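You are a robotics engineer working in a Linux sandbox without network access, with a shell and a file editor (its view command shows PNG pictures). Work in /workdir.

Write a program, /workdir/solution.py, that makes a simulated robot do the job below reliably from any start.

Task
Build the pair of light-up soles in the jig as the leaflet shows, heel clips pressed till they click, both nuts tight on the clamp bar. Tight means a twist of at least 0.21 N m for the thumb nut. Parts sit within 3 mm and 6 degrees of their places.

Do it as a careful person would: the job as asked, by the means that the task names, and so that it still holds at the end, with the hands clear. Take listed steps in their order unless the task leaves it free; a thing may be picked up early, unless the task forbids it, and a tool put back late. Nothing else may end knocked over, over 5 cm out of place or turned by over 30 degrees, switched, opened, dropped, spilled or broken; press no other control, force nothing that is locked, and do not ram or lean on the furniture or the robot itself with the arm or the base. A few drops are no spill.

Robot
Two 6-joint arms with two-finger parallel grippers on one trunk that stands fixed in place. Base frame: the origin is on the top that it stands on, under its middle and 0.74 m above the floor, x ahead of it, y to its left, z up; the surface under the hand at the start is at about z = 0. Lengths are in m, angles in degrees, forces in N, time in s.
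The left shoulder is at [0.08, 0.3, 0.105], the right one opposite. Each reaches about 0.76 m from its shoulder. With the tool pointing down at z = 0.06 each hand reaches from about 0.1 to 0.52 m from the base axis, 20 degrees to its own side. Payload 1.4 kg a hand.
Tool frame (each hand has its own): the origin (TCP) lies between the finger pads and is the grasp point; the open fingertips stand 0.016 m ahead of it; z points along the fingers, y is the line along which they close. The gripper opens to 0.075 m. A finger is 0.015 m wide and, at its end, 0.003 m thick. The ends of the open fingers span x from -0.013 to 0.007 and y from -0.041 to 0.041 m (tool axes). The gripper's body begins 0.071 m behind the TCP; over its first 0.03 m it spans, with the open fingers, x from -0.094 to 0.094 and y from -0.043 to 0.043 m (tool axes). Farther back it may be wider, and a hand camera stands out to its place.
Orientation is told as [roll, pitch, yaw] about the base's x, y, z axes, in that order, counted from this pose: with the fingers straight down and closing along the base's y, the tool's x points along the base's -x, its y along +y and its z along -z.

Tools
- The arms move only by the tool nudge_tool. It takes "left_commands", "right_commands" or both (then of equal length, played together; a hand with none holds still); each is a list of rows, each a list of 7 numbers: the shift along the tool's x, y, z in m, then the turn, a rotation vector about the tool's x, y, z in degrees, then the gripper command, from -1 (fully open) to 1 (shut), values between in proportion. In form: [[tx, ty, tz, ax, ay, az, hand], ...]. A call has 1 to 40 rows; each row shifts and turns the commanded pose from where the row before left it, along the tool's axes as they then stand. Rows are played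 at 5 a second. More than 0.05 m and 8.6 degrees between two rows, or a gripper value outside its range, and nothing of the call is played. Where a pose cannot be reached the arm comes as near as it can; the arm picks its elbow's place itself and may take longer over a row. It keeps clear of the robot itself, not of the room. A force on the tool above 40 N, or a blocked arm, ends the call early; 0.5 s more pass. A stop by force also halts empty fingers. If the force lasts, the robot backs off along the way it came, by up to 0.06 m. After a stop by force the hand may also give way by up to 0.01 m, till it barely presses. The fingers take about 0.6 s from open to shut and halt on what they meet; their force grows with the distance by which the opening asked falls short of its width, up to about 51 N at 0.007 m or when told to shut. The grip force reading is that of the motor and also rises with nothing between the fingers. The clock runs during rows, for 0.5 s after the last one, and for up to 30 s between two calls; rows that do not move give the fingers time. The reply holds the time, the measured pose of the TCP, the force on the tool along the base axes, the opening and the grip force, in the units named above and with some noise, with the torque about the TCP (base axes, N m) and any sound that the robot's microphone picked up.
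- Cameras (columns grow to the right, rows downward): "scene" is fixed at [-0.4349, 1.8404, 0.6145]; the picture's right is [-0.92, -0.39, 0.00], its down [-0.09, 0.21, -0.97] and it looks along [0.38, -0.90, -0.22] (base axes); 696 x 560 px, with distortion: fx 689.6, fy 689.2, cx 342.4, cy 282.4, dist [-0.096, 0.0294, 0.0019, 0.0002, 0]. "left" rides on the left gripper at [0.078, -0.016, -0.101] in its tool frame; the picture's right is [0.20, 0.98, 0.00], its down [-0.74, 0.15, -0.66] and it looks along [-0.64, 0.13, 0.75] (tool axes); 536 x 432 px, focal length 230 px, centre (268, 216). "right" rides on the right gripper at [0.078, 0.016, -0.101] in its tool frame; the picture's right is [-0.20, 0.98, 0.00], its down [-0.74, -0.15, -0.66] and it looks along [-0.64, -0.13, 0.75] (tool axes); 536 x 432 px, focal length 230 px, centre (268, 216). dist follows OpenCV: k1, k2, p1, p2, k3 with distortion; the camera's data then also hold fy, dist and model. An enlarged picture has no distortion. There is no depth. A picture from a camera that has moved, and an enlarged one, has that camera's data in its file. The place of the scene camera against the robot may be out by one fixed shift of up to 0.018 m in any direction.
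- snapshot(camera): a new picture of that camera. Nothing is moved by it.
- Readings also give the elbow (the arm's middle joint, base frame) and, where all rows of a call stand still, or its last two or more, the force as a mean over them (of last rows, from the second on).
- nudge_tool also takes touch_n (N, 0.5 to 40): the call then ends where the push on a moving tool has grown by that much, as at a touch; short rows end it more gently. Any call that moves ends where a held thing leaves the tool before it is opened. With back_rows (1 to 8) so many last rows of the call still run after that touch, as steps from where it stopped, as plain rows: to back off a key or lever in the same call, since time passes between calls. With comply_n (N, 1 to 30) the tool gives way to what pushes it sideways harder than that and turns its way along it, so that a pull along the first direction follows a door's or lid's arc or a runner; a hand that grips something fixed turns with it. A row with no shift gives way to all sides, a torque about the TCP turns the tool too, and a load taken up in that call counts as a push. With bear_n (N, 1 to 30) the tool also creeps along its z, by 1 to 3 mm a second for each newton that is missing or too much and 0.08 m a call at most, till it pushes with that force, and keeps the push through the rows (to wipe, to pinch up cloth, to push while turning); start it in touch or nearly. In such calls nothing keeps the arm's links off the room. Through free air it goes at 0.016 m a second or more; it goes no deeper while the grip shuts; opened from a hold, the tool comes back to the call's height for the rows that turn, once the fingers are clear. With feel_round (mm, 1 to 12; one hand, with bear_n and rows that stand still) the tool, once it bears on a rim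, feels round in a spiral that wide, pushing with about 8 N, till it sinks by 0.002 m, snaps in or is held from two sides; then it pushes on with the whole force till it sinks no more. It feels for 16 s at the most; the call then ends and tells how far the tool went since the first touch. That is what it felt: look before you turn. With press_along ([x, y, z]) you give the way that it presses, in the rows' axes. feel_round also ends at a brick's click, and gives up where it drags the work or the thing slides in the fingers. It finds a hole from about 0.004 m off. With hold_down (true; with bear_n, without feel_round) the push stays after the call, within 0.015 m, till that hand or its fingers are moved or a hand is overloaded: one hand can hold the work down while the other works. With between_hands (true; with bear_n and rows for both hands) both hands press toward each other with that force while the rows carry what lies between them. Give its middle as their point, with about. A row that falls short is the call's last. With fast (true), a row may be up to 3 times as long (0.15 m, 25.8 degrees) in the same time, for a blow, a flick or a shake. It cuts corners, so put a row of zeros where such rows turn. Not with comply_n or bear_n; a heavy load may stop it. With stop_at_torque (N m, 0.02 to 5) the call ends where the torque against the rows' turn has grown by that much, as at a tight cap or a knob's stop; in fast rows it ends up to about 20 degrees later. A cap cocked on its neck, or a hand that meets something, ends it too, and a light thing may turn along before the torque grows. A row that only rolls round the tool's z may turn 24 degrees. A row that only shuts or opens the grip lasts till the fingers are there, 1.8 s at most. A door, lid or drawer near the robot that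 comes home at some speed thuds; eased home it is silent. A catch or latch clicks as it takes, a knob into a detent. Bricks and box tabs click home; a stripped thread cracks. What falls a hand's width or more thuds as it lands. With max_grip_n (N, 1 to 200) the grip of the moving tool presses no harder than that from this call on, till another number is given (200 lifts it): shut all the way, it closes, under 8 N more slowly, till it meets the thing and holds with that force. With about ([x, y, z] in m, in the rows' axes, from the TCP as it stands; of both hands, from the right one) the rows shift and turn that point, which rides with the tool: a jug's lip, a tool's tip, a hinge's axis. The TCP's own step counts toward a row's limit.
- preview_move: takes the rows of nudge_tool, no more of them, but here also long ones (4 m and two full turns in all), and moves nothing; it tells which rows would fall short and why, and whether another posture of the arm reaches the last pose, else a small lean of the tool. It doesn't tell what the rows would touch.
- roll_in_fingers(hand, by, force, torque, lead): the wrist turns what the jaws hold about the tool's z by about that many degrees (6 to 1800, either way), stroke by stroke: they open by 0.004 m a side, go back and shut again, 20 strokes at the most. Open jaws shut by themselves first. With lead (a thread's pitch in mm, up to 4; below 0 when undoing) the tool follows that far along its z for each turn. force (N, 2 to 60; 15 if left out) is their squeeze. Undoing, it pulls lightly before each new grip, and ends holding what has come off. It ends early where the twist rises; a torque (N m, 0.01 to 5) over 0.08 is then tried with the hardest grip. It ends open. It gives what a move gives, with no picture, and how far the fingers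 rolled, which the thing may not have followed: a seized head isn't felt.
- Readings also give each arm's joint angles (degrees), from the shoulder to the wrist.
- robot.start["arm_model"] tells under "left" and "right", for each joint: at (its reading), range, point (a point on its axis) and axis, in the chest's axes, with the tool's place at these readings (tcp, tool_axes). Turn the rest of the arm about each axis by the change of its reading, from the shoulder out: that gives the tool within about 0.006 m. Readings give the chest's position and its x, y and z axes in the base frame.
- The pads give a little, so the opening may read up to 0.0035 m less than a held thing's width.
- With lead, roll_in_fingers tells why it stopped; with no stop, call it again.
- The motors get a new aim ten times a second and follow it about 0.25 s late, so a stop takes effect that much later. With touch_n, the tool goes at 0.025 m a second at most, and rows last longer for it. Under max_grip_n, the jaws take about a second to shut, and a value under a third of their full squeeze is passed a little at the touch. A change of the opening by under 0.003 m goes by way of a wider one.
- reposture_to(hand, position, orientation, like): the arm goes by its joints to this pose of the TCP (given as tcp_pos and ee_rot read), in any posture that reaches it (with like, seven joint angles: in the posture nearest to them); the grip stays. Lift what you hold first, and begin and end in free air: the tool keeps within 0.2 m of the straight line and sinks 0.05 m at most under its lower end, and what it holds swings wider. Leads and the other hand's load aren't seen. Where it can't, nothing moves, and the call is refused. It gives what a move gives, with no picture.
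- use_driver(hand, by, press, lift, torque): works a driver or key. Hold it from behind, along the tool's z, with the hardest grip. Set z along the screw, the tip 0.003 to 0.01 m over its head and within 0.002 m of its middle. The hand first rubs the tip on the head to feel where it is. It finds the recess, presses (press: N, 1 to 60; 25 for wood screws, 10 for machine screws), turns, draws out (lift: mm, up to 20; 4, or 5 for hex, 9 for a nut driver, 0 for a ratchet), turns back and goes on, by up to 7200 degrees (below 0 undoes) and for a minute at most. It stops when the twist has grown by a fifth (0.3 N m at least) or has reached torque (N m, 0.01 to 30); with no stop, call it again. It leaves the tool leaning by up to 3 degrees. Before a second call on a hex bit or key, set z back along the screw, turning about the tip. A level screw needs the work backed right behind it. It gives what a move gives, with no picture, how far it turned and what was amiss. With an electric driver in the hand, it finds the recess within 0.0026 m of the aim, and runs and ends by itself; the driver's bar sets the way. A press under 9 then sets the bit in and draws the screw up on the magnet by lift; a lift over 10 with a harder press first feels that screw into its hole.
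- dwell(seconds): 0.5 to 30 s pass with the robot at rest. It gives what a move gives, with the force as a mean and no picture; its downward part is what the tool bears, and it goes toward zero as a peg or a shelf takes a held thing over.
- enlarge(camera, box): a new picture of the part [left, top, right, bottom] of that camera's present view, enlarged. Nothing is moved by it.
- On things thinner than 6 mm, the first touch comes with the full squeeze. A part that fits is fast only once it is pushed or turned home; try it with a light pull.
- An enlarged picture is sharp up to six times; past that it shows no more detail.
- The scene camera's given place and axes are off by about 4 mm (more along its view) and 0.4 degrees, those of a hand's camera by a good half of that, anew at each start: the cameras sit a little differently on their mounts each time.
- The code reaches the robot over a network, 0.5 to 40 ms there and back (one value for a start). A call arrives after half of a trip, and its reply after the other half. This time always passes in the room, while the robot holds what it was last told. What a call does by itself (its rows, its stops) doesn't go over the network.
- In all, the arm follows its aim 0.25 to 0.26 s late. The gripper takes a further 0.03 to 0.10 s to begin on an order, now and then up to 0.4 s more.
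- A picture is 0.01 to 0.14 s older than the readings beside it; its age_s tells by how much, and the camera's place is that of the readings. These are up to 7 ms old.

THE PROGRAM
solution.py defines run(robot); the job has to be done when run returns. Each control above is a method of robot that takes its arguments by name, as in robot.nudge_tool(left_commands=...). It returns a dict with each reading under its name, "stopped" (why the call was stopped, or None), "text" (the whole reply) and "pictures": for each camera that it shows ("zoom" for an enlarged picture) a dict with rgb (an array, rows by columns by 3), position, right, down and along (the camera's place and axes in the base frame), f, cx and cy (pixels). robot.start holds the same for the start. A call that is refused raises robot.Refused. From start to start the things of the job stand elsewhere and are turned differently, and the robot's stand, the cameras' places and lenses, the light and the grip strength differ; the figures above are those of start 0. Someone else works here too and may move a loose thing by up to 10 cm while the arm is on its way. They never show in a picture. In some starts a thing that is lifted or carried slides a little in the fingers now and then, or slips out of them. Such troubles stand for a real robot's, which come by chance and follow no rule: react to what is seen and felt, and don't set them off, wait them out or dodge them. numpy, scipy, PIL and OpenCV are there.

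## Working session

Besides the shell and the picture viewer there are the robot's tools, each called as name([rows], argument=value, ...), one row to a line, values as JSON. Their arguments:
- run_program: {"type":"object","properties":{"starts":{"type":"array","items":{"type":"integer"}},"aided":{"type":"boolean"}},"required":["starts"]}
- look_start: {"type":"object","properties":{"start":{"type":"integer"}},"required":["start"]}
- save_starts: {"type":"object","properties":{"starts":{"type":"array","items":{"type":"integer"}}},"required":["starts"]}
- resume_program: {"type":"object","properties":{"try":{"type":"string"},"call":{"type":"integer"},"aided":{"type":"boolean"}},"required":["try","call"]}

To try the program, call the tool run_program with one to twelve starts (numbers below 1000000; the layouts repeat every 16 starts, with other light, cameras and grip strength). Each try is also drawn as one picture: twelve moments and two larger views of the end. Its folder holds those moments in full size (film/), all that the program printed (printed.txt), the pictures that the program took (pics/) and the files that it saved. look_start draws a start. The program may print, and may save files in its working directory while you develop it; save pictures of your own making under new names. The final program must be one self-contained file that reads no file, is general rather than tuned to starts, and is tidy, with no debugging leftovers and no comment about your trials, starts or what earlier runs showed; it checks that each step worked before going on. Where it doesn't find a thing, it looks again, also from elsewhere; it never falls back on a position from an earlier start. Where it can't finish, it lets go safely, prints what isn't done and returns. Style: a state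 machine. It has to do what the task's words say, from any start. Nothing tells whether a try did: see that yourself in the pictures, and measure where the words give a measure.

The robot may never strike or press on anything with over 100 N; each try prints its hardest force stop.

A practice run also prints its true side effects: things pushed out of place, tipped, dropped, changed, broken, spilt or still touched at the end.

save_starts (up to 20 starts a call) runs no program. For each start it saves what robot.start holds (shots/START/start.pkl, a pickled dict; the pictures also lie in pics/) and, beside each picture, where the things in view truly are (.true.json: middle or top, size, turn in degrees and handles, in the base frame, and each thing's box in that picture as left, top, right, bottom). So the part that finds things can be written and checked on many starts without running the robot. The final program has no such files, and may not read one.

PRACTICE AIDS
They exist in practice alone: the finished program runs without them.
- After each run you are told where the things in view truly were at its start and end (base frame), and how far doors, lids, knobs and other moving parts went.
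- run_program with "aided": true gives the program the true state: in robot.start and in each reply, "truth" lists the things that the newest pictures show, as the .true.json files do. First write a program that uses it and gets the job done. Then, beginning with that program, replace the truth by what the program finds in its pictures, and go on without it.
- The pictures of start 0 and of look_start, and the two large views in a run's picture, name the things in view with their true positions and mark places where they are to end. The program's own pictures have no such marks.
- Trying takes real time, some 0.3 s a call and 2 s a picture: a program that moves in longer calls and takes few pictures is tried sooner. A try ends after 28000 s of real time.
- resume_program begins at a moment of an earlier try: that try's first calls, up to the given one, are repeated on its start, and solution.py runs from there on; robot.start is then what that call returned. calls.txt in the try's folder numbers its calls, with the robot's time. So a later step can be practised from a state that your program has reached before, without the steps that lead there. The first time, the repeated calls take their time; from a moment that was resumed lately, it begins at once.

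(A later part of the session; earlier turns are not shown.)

```bash
cd /workdir; cat src/c_models.py; cat src/f_scene.py
```

```text
# --------------------------------------------------------------------------- the parts and the jig
# Each shape has its origin under its middle and its x toward the toe; sizes are in millimetres.

SOLE = smooth_loop([
    (-84.0, 0.0), (-83.2, -9.4), (-80.3, -18.3), (-73.7, -24.6), (-65.2, -28.4), (-55.9, -29.5),
    (-46.5, -29.5), (-37.1, -28.8), (-27.7, -28.3), (-18.2, -28.1), (-8.9, -29.0), (0.3, -30.4),
    (9.5, -32.3), (18.7, -34.3), (28.1, -35.7), (37.5, -36.5), (47.0, -36.1), (56.4, -34.7),
    (65.6, -31.6), (73.8, -26.4), (80.1, -18.9), (83.4, -9.6), (83.9, 0.0), (82.1, 9.2),
    (78.2, 17.6), (72.1, 24.6), (64.5, 29.7), (56.0, 33.0), (46.9, 35.3), (37.5, 36.4),
    (28.0, 36.3), (18.5, 35.3), (9.2, 33.7), (0.0, 32.3), (-9.1, 31.1), (-18.2, 30.1),
    (-27.6, 29.5), (-37.1, 29.3), (-46.5, 29.5), (-55.9, 29.4), (-65.1, 28.0), (-73.4, 24.2),
    (-79.7, 18.0), (-83.0, 9.4)], 176)
LETTERS = {
    1: [[(50, 37), (-50, 37), (-50, -37), (-34, -37), (-34, 16), (50, 16)]],
    -1: [[(50, 46), (-50, 46), (-50, 25), (-12, 25), (-12, 1), (-50, -23), (-50, -46), (-8, -19),
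          (-3, -30), (7, -39), (21, -42), (37, -36), (46, -23), (50, -5)],
         [(34, 25), (34, -5), (29, -17), (20, -21), (9, -17), (4, -5), (4, 25)]]}
SLOT = 54.5
PLATE_TOP, POST_TOP, BAR_TOP, STUD_TOP = 12.0, 40.5, 52.3, 66.3
STUD = np.array([35.0, 122.0])
MIDSOLE_TOP = 20.0
POCKETS = {"light module": (-54.8, 32, 28, 3.1), "arch shank": (-12.9, 36, 18, 4.0),
           "gel pad": (40.0, 34, 44, 14.1)}


def add_letter(shape, side, centre, size, z, kind):
    for loop in LETTERS[side]:
        shape.edge(np.array(loop) * size / 100 + centre, z, kind)


@functools.lru_cache
def jig_shape(bare_slots=(1, -1)):
    plate = rounded_box(209, 289, 0.5, steps=2)
    jig = Shape("slate", plate, PLATE_TOP, spacing=3.0)
    jig.edge(plate, PLATE_TOP - 0.6)
    jig.edge(plate, 0, FOOT)
    jig.solid((plate, 0, PLATE_TOP - 0.6))
    for side, middle, size in ((1, (0.15, 53.55), 32.9), (-1, (0.0, -54.65), 28.2)):
        if side in bare_slots:
            jig.edge(mirrored(SOLE + [0, SLOT], side), PLATE_TOP + 0.2, LIGHT_PAINT)
            add_letter(jig, side, middle, size, PLATE_TOP + 0.2, LIGHT_PAINT)
        for end in (92, -92):
            jig.edge(circle(8.1, (end, side * 132)), PLATE_TOP + 1.1, LIGHT_PAINT)
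        stud = STUD * [1, side]
        jig.edge(circle(22.2, stud), POST_TOP - 0.3, LIGHT_PAINT)
        jig.solid((circle(22, stud), PLATE_TOP, POST_TOP - 0.3))
        jig.solid((circle(8, stud), POST_TOP, STUD_TOP))
    return jig


def outsole_shape(side):
    outline = mirrored(inset(SOLE, 0.15), side)
    hollow = inset(outline, 2.6)
    outsole = Shape("lilac", outline, 11)
    outsole.edge(outline, 11)
    outsole.edge(outline, 0, FOOT)
    outsole.edge(hollow[::-1], 11)
    outsole.solid((outline, 0, 11), (hollow, 0, 3.2))
    middle, size = ((36.9, -1.05), 21.6) if side > 0 else ((36.85, -0.2), 20.8)
    add_letter(outsole, side, middle, size, 3.35, LIGHT_PAINT)
    return outsole


def midsole_shape(side):
    outline, top = inset(SOLE, 0.12), MIDSOLE_TOP
    front, back = np.arange(45, 132), np.r_[132:176, 0:45]
    rim = inset(outline, 3.05)[front][::-1]
    midsole = Shape("white", mirrored(outline, side), top)
    midsole.edge(mirrored(outline[back], side), top, closed=False)
    midsole.edge(mirrored(outline[front], side), top + 2.9, closed=False)
    midsole.edge(mirrored(rim, side), top + 2.9, closed=False)
    midsole.edge(mirrored(outline, side), 8, FOOT)
    layers = [(outline, 8, top), (inset(outline, 4), 0, top),
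              (np.vstack([outline[front], rim]), 8, top + 2.9)]
    for x, length, width, radius in POCKETS.values():
        pocket = rounded_box(length + 1, width + 1, radius + 0.55, (x, -0.5))
        midsole.edge(mirrored(pocket, side)[::-1], top)
        layers.append((pocket, 0, top - 12))
    midsole.solid(*[(mirrored(loop, side), low, high) for loop, low, high in layers])
    middle, size = ((14.5, -0.67), 10.4) if side > 0 else ((14.55, 0.17), 10.05)
    add_letter(midsole, side, middle, size, top, DARK_PAINT)
    return midsole


def block_shape(colour, outline, height, spacing=1.5):
    block = Shape(colour, outline, height, spacing)
    block.block(outline, 0, height)
    block.solid((outline, 0, height))
    return block


def insole_shape(side):
    insole = block_shape("pink", mirrored(inset(SOLE, 4.4), side), 4.2, 2.0)
    add_letter(insole, side, (-53.8, 6.65), 12, 4.2, DARK_PAINT)
    return insole


def insert_shape(name, colour):
    scale = 0.987 if name == "gel pad" else 0.993
    return block_shape(colour, scale * rounded_box(*POCKETS[name][1:]), 11.4)


def clip_shape():
    half = inset(SOLE, -np.interp(range(176), [10, 24], [3.4, 3.7]))[:25] + [67, 0]
    arc = np.vstack([(half[1:] * [1, -1])[::-1], half])
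    along = unit(np.gradient(arc, axis=0))
    inward = np.c_[-along[:, 1], along[:, 0]]
    wall, ledge = np.vstack([arc, (arc + 2.8 * inward)[::-1]]), (arc + 6.0 * inward)[::-1]
    clip = Shape("blue", np.vstack([arc, (arc + 4 * inward)[::-1]]), 18.8, spacing=1.5)
    clip.edge(wall, 18.8)
    clip.edge(arc, -0.3, FOOT, closed=False)
    clip.wall(wall, 0, 18.8)
    clip.edge(ledge, 7.2, closed=False)
    clip.solid((np.vstack([arc, ledge]), 4.6, 7.2), (wall, 0, 18.8))
    return clip


def bar_shape():
    bar = block_shape("red", rounded_box(276, 27.9, 0.5, steps=2), 11.6, 2.5)
    for end in (1, -1):
        bar.edge(circle(9.3, (end * STUD[1], 0))[::-1], 11.6)
    return bar


def nut_shape():
    rim = circle(29.1, steps=36)
    nut = Shape("brass", rim, 16, spacing=1.0)
    nut.edge(rim, 16, SHINY)
    nut.edge(circle(8.5)[::-1], 16, SHINY)
    nut.edge(rim, 5.3, FOOT)
    nut.wall(rim, 5.3, 16)
    nut.solid((rim, 5.3, 16), (circle(16), 0, 16))
    nut.colour, nut.roughness = "gold", 0.35 * MM
    return nut


def fingers_shape():
    """The outlines that a hand's camera sees of its fingers, wide open, in the grip frame."""
    outer = [(-5.73, 24.43, 67.9), (-5.57, 7.58, 27.17), (-5.47, 2.82, 0.04)]
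    inner = [(-5.29, 0.17, -0.25), (5.63, 0.09, 0.08), (18.48, 0.12, 14.33), (45.6, 1.95, 44.45)]
    fingers = Shape("slate", circle(80), 70)
    for side in (1, -1):
        corners = (np.array(outer + inner) + [0, 37.5, 0]) * [1, side, 1]
        for i, (start, end) in enumerate(zip(corners, corners[1:])):
            inward = (0, 0, 1) if i == 2 else (0, -side if i < 2 else side, 0)
            fingers.line(start, end, inward)
    return fingers


SHAPES = {("jig", 0): jig_shape(), ("heel clip", 0): clip_shape(), ("clamp bar", 0): bar_shape(),
          ("thumb nut", 0): nut_shape(), ("fingers", 0): fingers_shape()}
SHAPES.update({(name, 0): insert_shape(name, colour)
               for name, colour in zip(POCKETS, ("green", "black", "orange"))})
SHAPES.update({(name, side): build(side) for side in (1, -1) for name, build in
               (("outsole", outsole_shape), ("midsole", midsole_shape), ("insole", insole_shape))})


# ------------------------------------------------------------------------------------ the bench

STAND_TOP = 18 * MM
SOLES = ("outsole", "midsole", "insole")
SYMMETRY = {"light module": np.pi, "arch shank": np.pi, "gel pad": np.pi, "clamp bar": np.pi,
            "thumb nut": 10 * DEG}
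COUNTS = {"jig": 1, "outsole": 2, "midsole": 2, "insole": 2, "clamp bar": 1, "light module": 2,
          "arch shank": 2, "gel pad": 2, "heel clip": 2, "thumb nut": 2}
SIGHTINGS = {"outsole": 3, "midsole": 3, "clamp bar": 2, "jig": 4, "insole": 1, "heel clip": 1,
             "gel pad": 1, "light module": 1, "arch shank": 1, "thumb nut": 1}


class Thing:
    """A part or the jig. Once a part is built in, it has a `base` and a `seat`: its pose on it."""

    def __init__(self, name, side, frame, merit=0.0):
        self.name, self.side, self.frame, self.merit = name, side, frame, merit
        self.shape, self.lies_level = SHAPES[name, side], True
        self.base = self.seat = None
        self.failures = collections.Counter()

    def corners(self, frame=None):
        outline = self.shape.outline * MM
        points = [np.c_[outline, np.full(len(outline), z)] for z in (0, self.shape.height)]
        return apply(self.frame if frame is None else frame, np.vstack(points))

    def distance(self, point):
        return np.linalg.norm(self.frame[:2, 3] - point[:2])

    def matches(self, other):
        turned = wrap(yaw_of(self.frame) - yaw_of(other.frame), SYMMETRY.get(self.name, 2 * np.pi))
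        return (self.name, self.side) == (other.name, other.side) and abs(turned) < 20 * DEG


def sides_of(name):
    return (1, -1) if name in SOLES else (0,)


def level_of(name, frame):
    """The height of what a loose thing lies on."""
    return STAND_TOP if name == "insole" and frame[2, 3] > STAND_TOP / 2 else 0.0


def shown_share(view, thing):
    points = apply(inverse(view.camera) @ thing.frame, thing.shape.edges[:, :3] * MM)
    return view.pictures[0].shows(view.pictures[0].project(points)).mean()


def is_above_bench(view, thing, seen):
    return -5 * MM < thing.corners(view.frame @ seen)[:, 2].min() < STUD_TOP * MM


def is_genuine(view, thing, seen):
    """Tells a black part from a shadow or an empty pocket of its size."""
    if thing.shape.colour != "black":
        return True
    picture, face = view.pictures[0], np.vstack([thing.shape.outline * share for share in (0.3, 0.6)])
    points = np.c_[face * MM, np.full(len(face), thing.shape.height)]
    pixels = picture.project(apply(inverse(view.hand.mount) @ seen, points))
    return likeness("black", picture.sample(pixels[None]), picture.bench).mean() > 0.6


def measure(view, thing, reach, shifts=()):
    """Fits a loose thing to a view, starting from its pose; gives the fit and the pose seen."""
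    tilt = np.clip(2 * np.sqrt(view.hand.calibration.spread[3, 3]), 1.5 * DEG, 4 * DEG)
    tilt = tilt if thing.lies_level else 10 * DEG
    start = inverse(view.camera) @ thing.frame
    doubt = [10 * MM, 10 * MM, 0.15 * tilt - 2 * MM, tilt, tilt, 8 * DEG]
    fit = fit_with_care(view.pictures, [(thing.shape, start)], start, doubt, reach, shifts=shifts)
    return fit, view.hand.mount @ fit.frame


def measure_askew(view, thing):
    """As `measure`, for a part that may have come to lie tilted on something."""
    start, doubt = inverse(view.camera) @ thing.frame, np.repeat([12 * MM, 15 * DEG], 3)
    fits = [fit_edges(view.pictures, [(thing.shape, start)], start, doubt, 3 * MM + thing.shape.radius / 15,
                      start=[0, 0, 0, roll * DEG, pitch * DEG, 0])
            for roll, pitch in ((0, 0), (22, 0), (-22, 0), (0, 12), (0, -12))]
    fit = max(fits, key=lambda fit: fit.support)
    return fit, view.hand.mount @ fit.frame


def take_in(view, thing, fit, seen):
    """Lets a thing that lies level teach the arm, and notes where it is."""
    calibration, level = view.hand.calibration, level_of(thing.name, view.frame @ seen)
    thing.lies_level = calibration.learn(view.joints, seen, fit.spread, level, thing)
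    thing.frame = calibration.place(thing, level) if thing.lies_level else view.frame @ seen
    thing.merit = fit.support


def recognise(view, name, centre, leeway, level, askew, sides=None, axis=None):
    """The best sighting (thing, fit, pose seen) of a kind of thing near a point, or None."""
    picture, camera, trials = view.pictures[0], view.camera, []
    period = SYMMETRY.get(name, 2 * np.pi)
    for side in sides or sides_of(name):
        shape = SHAPES[name, side]
        step = np.clip(7 * MM / shape.radius, 3 * DEG, 10 * DEG)
        angles = np.arange(0, period, step)
        if axis is not None:
            angles = angles[np.abs(wrap(angles - axis, np.pi)) < 13 * DEG]
        matches = match_outline(picture, camera, shape, centre, level, leeway, angles)
        score, frame = max(matches, key=lambda match: match[0])
        trials.append((score, side, frame))
        turned = [match for match in matches if abs(wrap(yaw_of(match[1]) - yaw_of(frame))) > 2]
        if turned and (name in SOLES or name == "jig"):
            score, frame = max(turned, key=lambda match: match[0])
            trials.append((score, side, frame))
    sightings = []
    for score, side, frame in trials:
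        thing = Thing(name, side, frame)
        if score > 0.25 and shown_share(view, thing) > 0.5:
            fit, seen = measure(view, thing, 7 * MM if thing.shape.radius > 50 * MM else 3 * MM)
            if 0.45 < fit.support < 0.93:
                thing.frame = flat_pose(*(view.frame @ seen)[:2, 3], level, yaw_of(view.frame @ seen))
                fit, seen = max((fit, seen), measure(view, thing, 4 * MM), key=lambda pair: pair[0].support)
            sightings.append((thing, fit, seen))
            if askew and fit.support < 0.94:
                tilted, seen = measure_askew(view, thing)
                if tilted.support > max(fit.support + 0.04, 0.85) and is_above_bench(view, thing, seen):
                    sightings.append((thing, tilted, seen))
    best = max((sighting for sighting in sightings if is_genuine(view, sighting[0], sighting[2])),
               key=lambda sighting: sighting[1].support, default=None)
    return best if best and best[1].support > 0.7 else None


def rim_of(pixels):
    """The pixels that lie just around a patch."""
    return (pixels[:, None] + 2 * np.array([(1, 1), (1, -1), (-1, 1), (-1, -1)])).reshape(-1, 2)


def candidates(view, name, level, bench_around):
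    """Where a kind of thing may lie in a view: distance, middle and direction of its length."""
    picture, camera, shape = view.pictures[0], view.camera, SHAPES[name, sides_of(name)[0]]
    height = level + shape.height * 0.7
    for pixels, around in blobs(picture, shape.colour):
        points = on_plane(picture, camera, pixels[::1 + len(pixels) // 3000], height)[:, :2]
        centre, size, angle = cv2.minAreaRect(points.astype(np.float32))
        distance = np.linalg.norm(centre - camera[:2, 3])
        fits = 1.1 < max(size) / shape.radius < 2.4 + 20 * MM / shape.radius
        whole, large = picture.shows(rim_of(pixels), 1).all(), shape.radius > 50 * MM
        if distance < 0.42 and fits and around >= bench_around and (whole or large):
            slender = large and max(size) > 1.7 * min(size) and name != "jig"
            axis = (angle + 90 * (size[1] > size[0])) * DEG if slender else None
            yield distance + 0.2 * (not whole), np.array(centre), axis


def find_all(views, name, repeats, level, askew=False, least=0.7):
    """The things of a kind that some views show, each measured in the best few of them.

    With `askew` they may also lie tilted, and on other things than the bench.
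    """
    shape, things, tried = SHAPES[name, sides_of(name)[0]], [], []
    near = min(shape.radius + 10 * MM, 35 * MM)
    ranked = [(*candidate, view) for view in views
              for candidate in candidates(view, name, level, 0.0 if askew else 0.25)]
    for _, centre, axis, view in sorted(ranked, key=lambda candidate: candidate[0]):
        tries = [found for place, found in tried if np.linalg.norm(place - centre) < near]
        if sum(tries) >= repeats or len(tries) >= repeats + 3:
            continue
        sighting = recognise(view, name, centre, max(10 * MM, shape.radius / 2), level, askew,
                             axis=axis)
        tried.append((centre, bool(sighting) and sighting[1].support > least))
        if tried[-1][1]:
            thing, fit, seen = sighting
            thing.frame = view.frame @ seen
            known = next((other for other in things if other.distance(thing.frame[:3, 3]) < near), None)
            if known is None:
                take_in(view, thing, fit, seen)
                things.append(thing)
            elif known.matches(thing):
                view.hand.calibration.learn(view.joints, seen, fit.spread, level, known)
                known.merit = max(known.merit, fit.support)
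            elif fit.support > known.merit:
                take_in(view, thing, fit, seen)
                things[things.index(known)] = thing
    return things


def take_stock(views):
    """All the things that one hand's views show; the hand learns its own errors from them.

    It learns the gross ones first, and only from parts that it sees beyond doubt.
    """
    calibration = views[0].hand.calibration
    for name in SIGHTINGS:
        if not calibration.landmarks:
            find_all(views, name, 1, STAND_TOP * (name == "insole"), least=0.9)
    for landmark in list(calibration.landmarks):
        calibration.forget(landmark)
    things = [thing for name, repeats in SIGHTINGS.items()
              for thing in find_all(views, name, repeats, STAND_TOP * (name == "insole"))]
    for thing in things:
        if thing.lies_level:
            thing.frame = calibration.place(thing, thing.frame[2, 3])
    for landmark in list(calibration.landmarks):
        if landmark.name != "jig":
            calibration.forget(landmark)
    return things
```

```bash
cd /workdir; cat src/a_geom.py src/b_vision.py
```

```text
"""Builds a pair of light-up soles in the jig, in the order that the leaflet shows.

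The hand cameras do the measuring: the edges of known shapes are fitted to the pictures. That
tells where a loose part lies, how it sits in the fingers and where the hand truly is over the
jig. A state machine takes each part from the bench to its place and checks every step.
"""
import collections
import copy
import functools
import itertools

import cv2
import numpy as np
from scipy.interpolate import CubicSpline
from scipy.linalg import block_diag
from scipy.spatial.transform import Rotation

MM = 0.001
DEG = np.pi / 180
HANDS = ("left", "right")
UP = np.array([0.0, 0.0, 1.0])
TOOL_DOWN = np.diag([-1.0, 1.0, -1.0])


# ------------------------------------------------------------------------------------ geometry

def turn(vector):
    return cv2.Rodrigues(np.array(vector, float))[0]


def turn_vector(matrix):
    return Rotation.from_matrix(matrix[:3, :3]).as_rotvec()


def pose(rotation=None, position=(0, 0, 0)):
    result = np.eye(4)
    if rotation is not None:
        result[:3, :3] = rotation
    result[:3, 3] = position
    return result


def flat_pose(x, y, z=0.0, yaw=0.0):
    return pose(turn([0, 0, yaw]), (x, y, z))


def inverse(frame):
    return pose(frame[:3, :3].T, -frame[:3, :3].T @ frame[:3, 3])


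def apply(frame, points):
    return np.asarray(points) @ frame[:3, :3].T + frame[:3, 3]


def shifted(frame, offset):
    return pose(frame[:3, :3], frame[:3, 3] + offset)


def yaw_of(frame):
    return np.arctan2(frame[1, 0], frame[0, 0])


def tilt_of(frame):
    return np.arccos(np.clip(abs(frame[2, 2]), 0, 1))


def wrap(angle, period=2 * np.pi):
    return (angle + period / 2) % period - period / 2


def unit(vectors):
    return vectors / np.maximum(np.linalg.norm(vectors, axis=-1, keepdims=True), 1e-12)


def nearest_rotation(matrix):
    left, _, right = np.linalg.svd(np.asarray(matrix, float))
    return left @ right


def difference(start, end):
    """Shift and turn, along the common axes, that lead from one pose to another."""
    return np.r_[end[:3, 3] - start[:3, 3], turn_vector(end[:3, :3] @ start[:3, :3].T)]


def moved(frame, step):
    return pose(turn(step[3:]) @ frame[:3, :3], frame[:3, 3] + step[:3])


def smooth_loop(points, count):
    points = np.vstack([points, points[:1]]).astype(float)
    length = np.r_[0, np.cumsum(np.linalg.norm(np.diff(points, axis=0), axis=1))]
    return CubicSpline(length, points, bc_type="periodic")(np.arange(count) * length[-1] / count)


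def inset(loop, distance):
    """Moves an anticlockwise loop inward."""
    along = unit(np.roll(loop, -1, 0) - np.roll(loop, 1, 0))
    return loop + np.c_[-along[:, 1], along[:, 0]] * np.reshape(distance, (-1, 1))


def rounded_box(length, width, radius, centre=(0, 0), steps=6):
    corners = []
    for quarter, (sx, sy) in enumerate([(1, 1), (-1, 1), (-1, -1), (1, -1)]):
        angle = (quarter + np.linspace(0, 1, steps + 1)) * np.pi / 2
        middle = [sx * (length / 2 - radius), sy * (width / 2 - radius)]
        corners.append(middle + radius * np.c_[np.cos(angle), np.sin(angle)])
    return np.vstack(corners) + centre


def circle(diameter, centre=(0, 0), steps=24):
    angle = np.arange(steps) * 2 * np.pi / steps
    return diameter / 2 * np.c_[np.cos(angle), np.sin(angle)] + centre


def mirrored(loop, sign):
    return loop if sign > 0 else (loop * [1, -1])[::-1]


# -------------------------------------------------------------------------------------- shapes

TOP, FOOT, LIGHT_PAINT, DARK_PAINT, SHINY = range(5)
COLOURS = ("bench", "slate", "lilac", "white", "green", "black", "orange", "blue", "pink", "red",
           "gold", "brass", "steel")


class Solid:
    """Height maps of the top and the underside of a body, for testing lines of sight."""
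    CELL = 0.5

    def __init__(self, layers):
        points = np.vstack([loop for loop, _, _ in layers])
        self.low = np.r_[points.min(0) - 1, min(layer[1] for layer in layers)]
        self.high = np.r_[points.max(0) + 1, max(layer[2] for layer in layers)]
        size = np.ceil((self.high - self.low)[:2] / self.CELL).astype(int) + 1
        self.bottom = np.full(size[::-1], 1.0, np.float32)
        self.top = np.zeros(size[::-1], np.float32)
        for loop, bottom, top in layers:
            corners = [np.round((loop - self.low[:2]) / self.CELL * 16).astype(np.int32)]
            cv2.fillPoly(self.bottom, corners, float(bottom), shift=4)
            cv2.fillPoly(self.top, corners, float(top), shift=4)
        empty = cv2.dilate((self.top <= self.bottom).astype(np.uint8), np.ones((3, 3))) > 0
        self.top = cv2.erode(self.top, np.ones((3, 3)))
        self.top[empty] = -1

    def contains(self, points):
        cell = np.round((points[..., :2] - self.low[:2]) / self.CELL).astype(int)
        col = np.clip(cell[..., 0], 0, self.top.shape[1] - 1)
        row = np.clip(cell[..., 1], 0, self.top.shape[0] - 1)
        return (points[..., 2] > self.bottom[row, col]) & (points[..., 2] < self.top[row, col])

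    def hides(self, points, eye):
        ray = eye - points
        ray[np.abs(ray) < 1e-6] = 1e-6
        first, second = (self.low - points) / ray, (self.high - points) / ray
        enter = np.maximum(np.minimum(first, second).max(1), 0.5 / np.linalg.norm(ray, axis=1))
        leave = np.minimum(np.maximum(first, second).min(1), 1)
        hit = enter < leave
        along = enter[hit, None] + (leave - enter)[hit, None] * np.linspace(0.01, 0.99, 28)
        hit[hit] = self.contains(points[hit, None] + along[..., None] * ray[hit, None]).any(1)
        return hit


class Shape:
    """A body as a camera sees it: points along its edges. It is described in millimetres.

    Each row of `edges` holds a point, the tangent, the direction into the face of known colour,
    the kind of edge, the colour and the length of edge that the point stands for.
    """

    def __init__(self, colour, outline, height, spacing=2.0):
        self.colour, self.outline, self.spacing = colour, outline, spacing
        self.height, self.radius = height * MM, np.linalg.norm(outline, axis=1).max() * MM
        self.edges = np.zeros((0, 12))
        self.walls, self.solids, self.layers = [], [], []
        self.roughness = 0.2 * MM

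    def edge(self, loop, z, kind=TOP, colour=None, closed=True):
        """Adds a level edge; its face lies to the left of the way in which it runs."""
        ends = np.vstack([loop, loop[:1]]) if closed else np.asarray(loop)
        length = np.r_[0, np.cumsum(np.linalg.norm(np.diff(ends, axis=0), axis=1))]
        count = max(3, int(round(length[-1] / self.spacing)))
        at = (np.arange(count) + 0.5) * length[-1] / count

        def point(offset):
            return np.c_[np.interp(at + offset, length, ends[:, 0]),
                         np.interp(at + offset, length, ends[:, 1])]

        tangent = np.c_[unit(point(0.3) - point(-0.3)), np.zeros(count)]
        inward = np.tile(UP, (count, 1)) if kind == FOOT else np.cross(UP, tangent)
        tags = [kind, COLOURS.index(colour or self.colour), length[-1] / count]
        rows = np.c_[point(0), np.full(count, z), tangent, inward, np.tile(tags, (count, 1))]
        self.edges = np.vstack([self.edges, rows])

    def line(self, start, end, inward):
        """Adds a straight edge in any direction."""
        count = max(2, int(np.linalg.norm(end - start) / self.spacing))
        tags = [*unit(end - start), *inward, TOP, COLOURS.index(self.colour), self.spacing]
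        self.edges = np.vstack([self.edges, [[*(start + share * (end - start)), *tags]
                                             for share in np.linspace(0.15, 0.8, count)]])

    def wall(self, loop, bottom, top, colour=None, closed=True):
        """Adds an upright wall, whose outline depends on where it is seen from."""
        self.walls.append((loop, bottom, top, COLOURS.index(colour or self.colour), closed))

    def block(self, loop, bottom, top):
        self.edge(loop, top)
        self.edge(loop, bottom, FOOT)
        self.wall(loop, bottom, top)

    def solid(self, *layers):
        """Adds matter from layers (loop, underside, top), later ones drawn over earlier ones."""
        self.layers += layers
        self.solids.append(Solid(layers))

    def edges_seen_from(self, eye):
        """The edges whose level face is toward the eye, or else whose wall is."""
        edges, sight = self.edges.copy(), unit(eye - self.edges[:, :3])
        inward, up = np.cross(UP, edges[:, 3:6]), np.where(edges[:, 9] == FOOT, -1, 1)
        level = up * sight[:, 2] > 0
        under, beside = level & (up < 0), ~level & (np.sum(inward * sight, 1) < -0.12)
        edges[under, 6:9], edges[under, 9] = inward[under], TOP
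        edges[beside, 6:9], edges[beside, 9] = -up[beside, None] * UP, FOOT
        rows = [edges[level | beside]]
        for loop, bottom, top, colour, closed in self.walls:
            along = unit(np.roll(loop, -1, 0) - loop)
            front = np.sum(np.c_[along[:, 1], -along[:, 0]] * (eye[:2] - loop), 1) > 0
            for i in np.flatnonzero(front != np.roll(front, 1)):
                before = along[i - 1]
                convex = before[0] * along[i, 1] - before[1] * along[i, 0] > 0
                if convex and (closed or 0 < i < len(loop) - 1):
                    inward = along[i] if front[i] else -before
                    inward = unit(inward + 0.5 * np.array([-along[i, 1], along[i, 0]]))
                    count = max(2, int((top - bottom) / self.spacing))
                    heights = bottom + (top - bottom) * np.linspace(0.15, 0.85, count)
                    rows.append([[*loop[i], z, *UP, *inward, 0, FOOT, colour, self.spacing]
                                 for z in heights])
        return np.vstack(rows)


# -------------------------------------------------------------------------------------- vision

BENCH_CHROMA = np.array([-0.38, 0.08])
NEARBY = tuple(itertools.product((0, 3, -3), repeat=2))


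def ramp(values, low, high):
    return np.clip((values - low) / (high - low), 0, 1)


def chroma(rgb):
    logs = np.log(np.maximum(rgb, 0) + 6.0)
    return logs[..., 0] - logs[..., 1], logs[..., 2] - logs[..., 1]


def bench_colour(rgb):
    """The colour of the bench top in a picture; None if too little of it shows."""
    pixels = cv2.blur(rgb, (3, 3))[::3, ::3].reshape(-1, 3).astype(np.float32)
    tints = np.stack(chroma(pixels), 1)
    centre = BENCH_CHROMA
    for radius in (0.16, 0.12, 0.09, 0.07):
        near = np.linalg.norm(tints - centre, axis=1) < radius
        if near.sum() < 400:
            return None
        centre = np.median(tints[near], 0)
    return np.median(pixels[near], 0)


def likeness(colour, rgb, bench):
    """How much pixels look like the named colour (0 to 1), given the colour of the bench."""
    cast = (np.array(chroma(bench)) - BENCH_CHROMA).tolist()
    red, blue = chroma(rgb)
    red, blue = red - cast[0], blue - cast[1]
    light = rgb[..., 1] / float(bench[1])
    grey = (ramp(red, -0.27, -0.19) * ramp(red, 0.16, 0.08)
            * ramp(blue, 0.30, 0.22) * ramp(blue, -0.25, -0.12))
    if colour == "bench":
        return (ramp(red, -0.2, -0.28) * ramp(red, -0.75, -0.6)
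                * ramp(blue, -0.12, -0.03) * ramp(blue, 0.3, 0.2))
    if colour == "slate":
        return grey * ramp(light, 1.3, 1.0)
    if colour == "white":
        return grey * ramp(light, 0.45, 0.8)
    if colour == "black":
        bluest = 0.125 + 0.1 * ramp(light, 0.3, 0.15)
        return ramp(light, 0.72, 0.54) * ramp(blue - red - bluest, 0.04, -0.04) * ramp(red, 0.3, 0.15)
    if colour == "steel":
        return ramp(red, -0.3, -0.2) * ramp(red, 0.35, 0.2) * ramp(blue, -0.4, -0.2)
    if colour == "lilac":
        return ramp(blue, 0.16, 0.3) * ramp(red, -0.25, -0.1)
    if colour == "green":
        return ramp(blue, -0.08, -0.2) * ramp(red, -0.3, -0.45)
    if colour == "blue":
        return ramp(blue, 0.2, 0.32) * ramp(red, -0.25, -0.42)
    if colour == "pink":
        return (ramp(red, 0.04, 0.13) * ramp(red, 0.75, 0.6)
                * ramp(blue, -0.08, 0.02) * ramp(blue - red, 0.2, 0.1))
    if colour == "red":
        return ramp(red, 0.4, 0.6) * ramp(blue, -0.45, -0.3)
    if colour == "orange":
        return ramp(blue, -0.3, -0.5) * ramp(red, 0.33, 0.43)
    brass = ramp(blue, -0.25, -0.5)
    return brass if colour == "brass" else brass * ramp(red, 0.48, 0.38) * ramp(red, -0.45, -0.3)


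class Picture:
    """A camera's picture; `free` marks the pixels that the gripper does not cover."""

    def __init__(self, shot, bench):
        self.rgb = shot["rgb"]
        self.focal = shot["f"]
        self.centre = np.array([shot["cx"], shot["cy"]]) - 0.5
        self.size = np.array(self.rgb.shape[1::-1])
        self.bench = bench
        self.free = np.ones(self.rgb.shape[:2], np.uint8)

    def mask(self, colour):
        smooth = cv2.GaussianBlur(self.rgb.astype(np.float32), (0, 0), 0.6)
        return likeness(colour, smooth, self.bench) > 0.5

    def bare(self):
        return self.mask("bench")

    def project(self, points):
        return self.focal * points[..., :2] / np.maximum(points[..., 2:], 1e-3) + self.centre

    def rays(self, pixels):
        flat = (np.asarray(pixels, float) - self.centre) / self.focal
        return np.concatenate([flat, np.ones_like(flat[..., :1])], -1)

    def shows(self, pixels, margin=2):
        inside = ((pixels > margin) & (pixels < self.size - 1 - margin)).all(-1)
        cell = np.clip(pixels.round(), 0, self.size - 1).astype(int)
        return inside & (self.free[cell[..., 1], cell[..., 0]] > 0)

    def sample(self, pixels):
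        return cv2.remap(self.rgb.astype(np.float32), pixels.astype(np.float32), None,
                         cv2.INTER_LINEAR, borderMode=cv2.BORDER_REPLICATE)

    def cover(self, points, margin):
        hull = cv2.convexHull(self.project(points).round().clip(-9000, 9000).astype(np.int32))
        cv2.fillConvexPoly(self.free, hull, 0)
        cv2.polylines(self.free, [hull], True, 0, max(1, int(2 * margin * self.focal)))

    def match_edges(self, edges, reach):
        """Looks across each edge for the step in colour that belongs to it.

        Gives the pixel that was found, the direction of the search and the strength of the find.
        """
        pixel = self.project(edges[:, :3])
        along = unit(self.project(edges[:, :3] + 1e-4 * edges[:, 3:6]) - pixel)
        across = np.c_[along[:, 1], -along[:, 0]]
        inward = self.project(edges[:, :3] + 1e-4 * edges[:, 6:9]) - pixel
        across *= -np.sign(np.sum(across * inward, 1) + 1e-12)[:, None]
        limit = np.clip(reach * self.focal / edges[:, 2], 1.6, 28)
        span = int(np.ceil(limit.max())) + 3
        offsets = np.arange(-span, span + 0.1, 0.5)
        line = pixel[:, None] + offsets[None, :, None] * across[:, None]
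        rgb = sum(self.sample(line + side * along[:, None]) for side in (-1.2, 0, 1.2)) / 3
        inner, outer = rgb[:, :-6], rgb[:, 6:]
        slope = rgb[:, 4:-2] - rgb[:, 2:-4]
        steep = np.linalg.norm(slope, axis=2)
        darker = ramp((inner - outer).sum(2) / (inner.sum(2) + 30), 0.0, 0.05)
        score = np.zeros_like(steep)
        for colour in np.unique(edges[:, 10]).astype(int):
            rows = edges[:, 10] == colour
            like = likeness(COLOURS[colour], rgb[rows], self.bench)
            top = (edges[rows, 9] == TOP)[:, None]
            alike = like[:, 6:] * (1 - top * (0.5 + 0.5 * darker[rows]))
            score[rows] = 0.25 + 0.75 * like[:, :-6] * (1 - alike)
        light, dark = edges[:, 9] == LIGHT_PAINT, edges[:, 9] == DARK_PAINT
        score[light] = darker[light]
        score[dark] = ramp((outer - inner).sum(2) / (outer.sum(2) + 30), 0.0, 0.05)[dark]
        score[edges[:, 9] == SHINY] = 1
        grain = 5 + 0.06 * np.minimum(inner.mean(2), outer.mean(2))
        score *= steep ** 2 / (steep ** 2 + grain ** 2)
        peak = (steep >= np.roll(steep, 1, 1)) & (steep > np.roll(steep, -1, 1))
        offsets = offsets[3:-3]
        score *= peak & (np.abs(offsets) <= limit[:, None])
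        score[:, [0, -1]] = 0
        best = np.argmax(score * np.exp(-0.7 * (offsets / limit[:, None]) ** 2), 1)
        best = best.clip(1, len(offsets) - 2)
        rows = np.arange(len(edges))
        before, at, after = (steep[rows, best + k] for k in (-1, 0, 1))
        fine = np.clip(0.25 * (before - after) / np.minimum(before - 2 * at + after, -1e-6),
                       -0.25, 0.25)
        found = pixel + (offsets[best] + fine)[:, None] * across
        return found, across, score[rows, best] * self.shows(found)


def visible_edges(bodies, others):
    """The edge points of bodies (shape, pose in the camera) that nothing hides, in the camera."""
    rows = []
    for shape, frame in bodies:
        edges = shape.edges_seen_from(inverse(frame)[:3, 3] / MM)
        edges[:, :3] = apply(frame, edges[:, :3] * MM)
        edges[:, 3:6] = edges[:, 3:6] @ frame[:3, :3].T
        edges[:, 6:9] = edges[:, 6:9] @ frame[:3, :3].T
        rows.append(edges)
    edges = np.vstack(rows)
    edges = edges[(edges[:, 2] > 0.02) & (np.abs(edges[:, :2]).max(1) < 1.3 * edges[:, 2])]
    for shape, frame in list(bodies) + list(others):
        back = inverse(frame)
        for solid in shape.solids:
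            edges = edges[~solid.hides(apply(back, edges[:, :3]) / MM, back[:3, 3] / MM)]
    return edges


class Fit:
    """The outcome of `fit_edges`.

    `frame` is where the pivot is seen from the camera; `step` is its shift and turn, in its own
    frame, and `spread` their covariance. `seen` is the length of
    edge in view (mm) and `support` the part of it that was found where it belongs.
    """

    def __init__(self, pivot, step, spread, seen, support):
        self.frame = pivot @ moved(np.eye(4), step)
        self.step, self.spread, self.seen, self.support = step, spread, seen, support


def fit_edges(pictures, bodies, pivot, doubt, reach, others=(), start=None):
    """Moves bodies, as one, till their edges lie on those in pictures taken from one place.

    `doubt` holds the six standard deviations of their pose in the frame `pivot`, `reach` is how
    far off their edges may be at first, and `others` are bodies that may hide them.
    """
    prior = np.diag(1 / np.square(doubt))
    step = np.zeros(6) if start is None else np.array(start, float)
    to_pivot, weight, seen, support = inverse(pivot), prior, 0.0, 0.0
    pictures = sorted(pictures, key=lambda picture: -picture.focal)
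    reaches = [reach]
    while reaches[-1] > 1.2 * MM:
        reaches.append(reaches[-1] * 0.62)
    for reach in reaches + [1.0 * MM]:
        change = pivot @ moved(np.eye(4), step) @ to_pivot
        edges = visible_edges([(shape, change @ frame) for shape, frame in bodies], others)
        matches, seen = [], 0.0
        for picture in pictures:
            mine = picture.shows(picture.project(edges[:, :3]), 4)
            if mine.any():
                found, across, strength = picture.match_edges(edges[mine], reach)
                matches.append(np.c_[
                    apply(to_pivot @ inverse(change), edges[mine, :3]), picture.rays(found)[:, :2],
                    across, strength, edges[mine, 11], np.full(mine.sum(), picture.focal)])
            edges = edges[~mine]
        if not matches:
            return Fit(pivot, step, np.linalg.inv(prior), 0.0, 0.0)
        matches = np.vstack(matches)
        local, ray, across = matches[:, :3], matches[:, 3:5], matches[:, 5:7]
        strength, length, focal = matches[:, 7:].T
        for _ in range(4):
            turned = local @ turn(step[3:]).T
            point = apply(pivot, turned + step[:3])
            flat = point[:, :2] / point[:, 2:]
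            miss = np.sum((ray - flat) * across, 1) * point[:, 2]
            normal = np.c_[across, -np.sum(across * flat, 1)] @ pivot[:3, :3]
            slopes = np.c_[normal, np.cross(turned, normal)]
            noise = np.hypot(bodies[0][0].roughness, 0.3 * point[:, 2] / focal)
            scale = np.maximum(1.5 * noise, 0.4 * reach)
            trust = ramp(strength, 0.08, 0.5) / (1 + (miss / scale) ** 2) ** 2
            weights = trust * length / 8 / np.maximum(noise, 0.25 * reach) ** 2
            weight = prior + slopes.T @ (slopes * weights[:, None])
            step = step + np.linalg.solve(weight, slopes.T @ (weights * miss) - prior @ step)
        seen = length.sum()
        support = length[(strength > 0.15) & (np.abs(miss) < 2.5 * noise)].sum() / seen
    return Fit(pivot, step, np.linalg.inv(weight), seen, support)


def fit_with_care(pictures, bodies, pivot, doubt, reach, others=(), shifts=NEARBY):
    """As `fit_edges`, but a poor fit is tried again from some shifted poses."""
    best = fit_edges(pictures, bodies, pivot, doubt, reach, others)
    for x, y in shifts:
        if best.support > 0.92:
            break
        start = [x * MM, y * MM, 0, 0, 0, 0]
        fit = fit_edges(pictures, bodies, pivot, doubt, 2 * MM, others, start)
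        best = fit if fit.support > best.support + 0.02 else best
    return best


def blobs(picture, colour, smallest=12):
    """The patches of a colour: for each its pixels and the share of bench around it."""
    mask = (picture.mask(colour) & picture.free).astype(np.uint8)
    if colour in ("black", "white", "slate"):
        mask = cv2.morphologyEx(mask, cv2.MORPH_OPEN, np.ones((3, 3)))
    count, labels, stats, _ = cv2.connectedComponentsWithStats(
        cv2.morphologyEx(mask, cv2.MORPH_CLOSE, np.ones((3, 3))))
    for label, (left, top, width, height, area) in enumerate(stats[1:], 1):
        if area >= smallest:
            corner = np.maximum([left - 6, top - 6], 0)
            box = np.s_[corner[1]:top + height + 6, corner[0]:left + width + 6]
            pixels = np.argwhere(labels[box] == label)[:, ::-1].astype(np.int32)
            hull = cv2.fillConvexPoly(np.zeros_like(mask[box]), cv2.convexHull(pixels), 1)
            ring = cv2.dilate(hull, np.ones((11, 11))) > cv2.dilate(hull, np.ones((5, 5)))
            ring &= picture.free[box] > 0
            yield pixels + corner, picture.bare[box][ring].mean() if ring.any() else 0.0


def on_plane(picture, camera, pixels, height):
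    """Where the lines of sight through pixels meet a level plane."""
    rays = picture.rays(pixels) @ camera[:3, :3].T
    return camera[:3, 3] + rays * ((height - camera[2, 3]) / np.minimum(rays[..., 2:], -1e-3))


def plan_view(picture, camera, centre, height, cells, cell):
    """A level plane as seen from above: its colours, which cells show, and where they are."""
    steps = (np.arange(2 * cells + 1) - cells) * cell
    grid = np.stack([*np.meshgrid(centre[0] + steps, centre[1] + steps),
                     np.full((len(steps), len(steps)), height)], -1)
    points = apply(inverse(camera), grid)
    pixels = picture.project(points).clip(-9000, 9000)
    return picture.sample(pixels), picture.shows(pixels, 0) & (points[..., 2] > 0.01), grid


def match_outline(picture, camera, shape, centre, base, leeway, yaws):
    """Slides and turns a shape's silhouette over the picture near a point of a level plane.

    Gives for each yaw the best match as (score up to 1, pose).
    """
    cell = np.clip(shape.radius / 30, 1 * MM, 4 * MM)
    top = base + shape.height
    sweep = (camera[:2, 3] - centre[:2]) * shape.height / (camera[2, 3] - base)
    half = int((shape.radius + np.linalg.norm(sweep)) / cell) + 5
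    rgb, shown, grid = plan_view(picture, camera, centre, top, half + int(leeway / cell), cell)
    like = (likeness(shape.colour, rgb, picture.bench) * shown).astype(np.float32)
    inside = (like - likeness("bench", rgb, picture.bench) * shown).astype(np.float32)
    results = []
    for yaw in yaws:
        outline = shape.outline * MM @ turn([0, 0, yaw])[:2, :2].T
        template = np.zeros((2 * half + 1, 2 * half + 1), np.uint8)
        for share in np.linspace(0, 1, 9):
            corners = ((outline + share * sweep) / cell + half) * 16
            cv2.fillPoly(template, [corners.round().astype(np.int32)], 1, shift=4)
        ring = cv2.dilate(template, np.ones((9, 9))) - template
        scores = (cv2.matchTemplate(inside, template.astype(np.float32), cv2.TM_CCORR)
                  - cv2.matchTemplate(like, ring.astype(np.float32), cv2.TM_CCORR))
        _, score, _, (col, row) = cv2.minMaxLoc(scores / template.sum())
        results.append((score, flat_pose(*grid[row + half, col + half, :2], base, yaw)))
    return results
```

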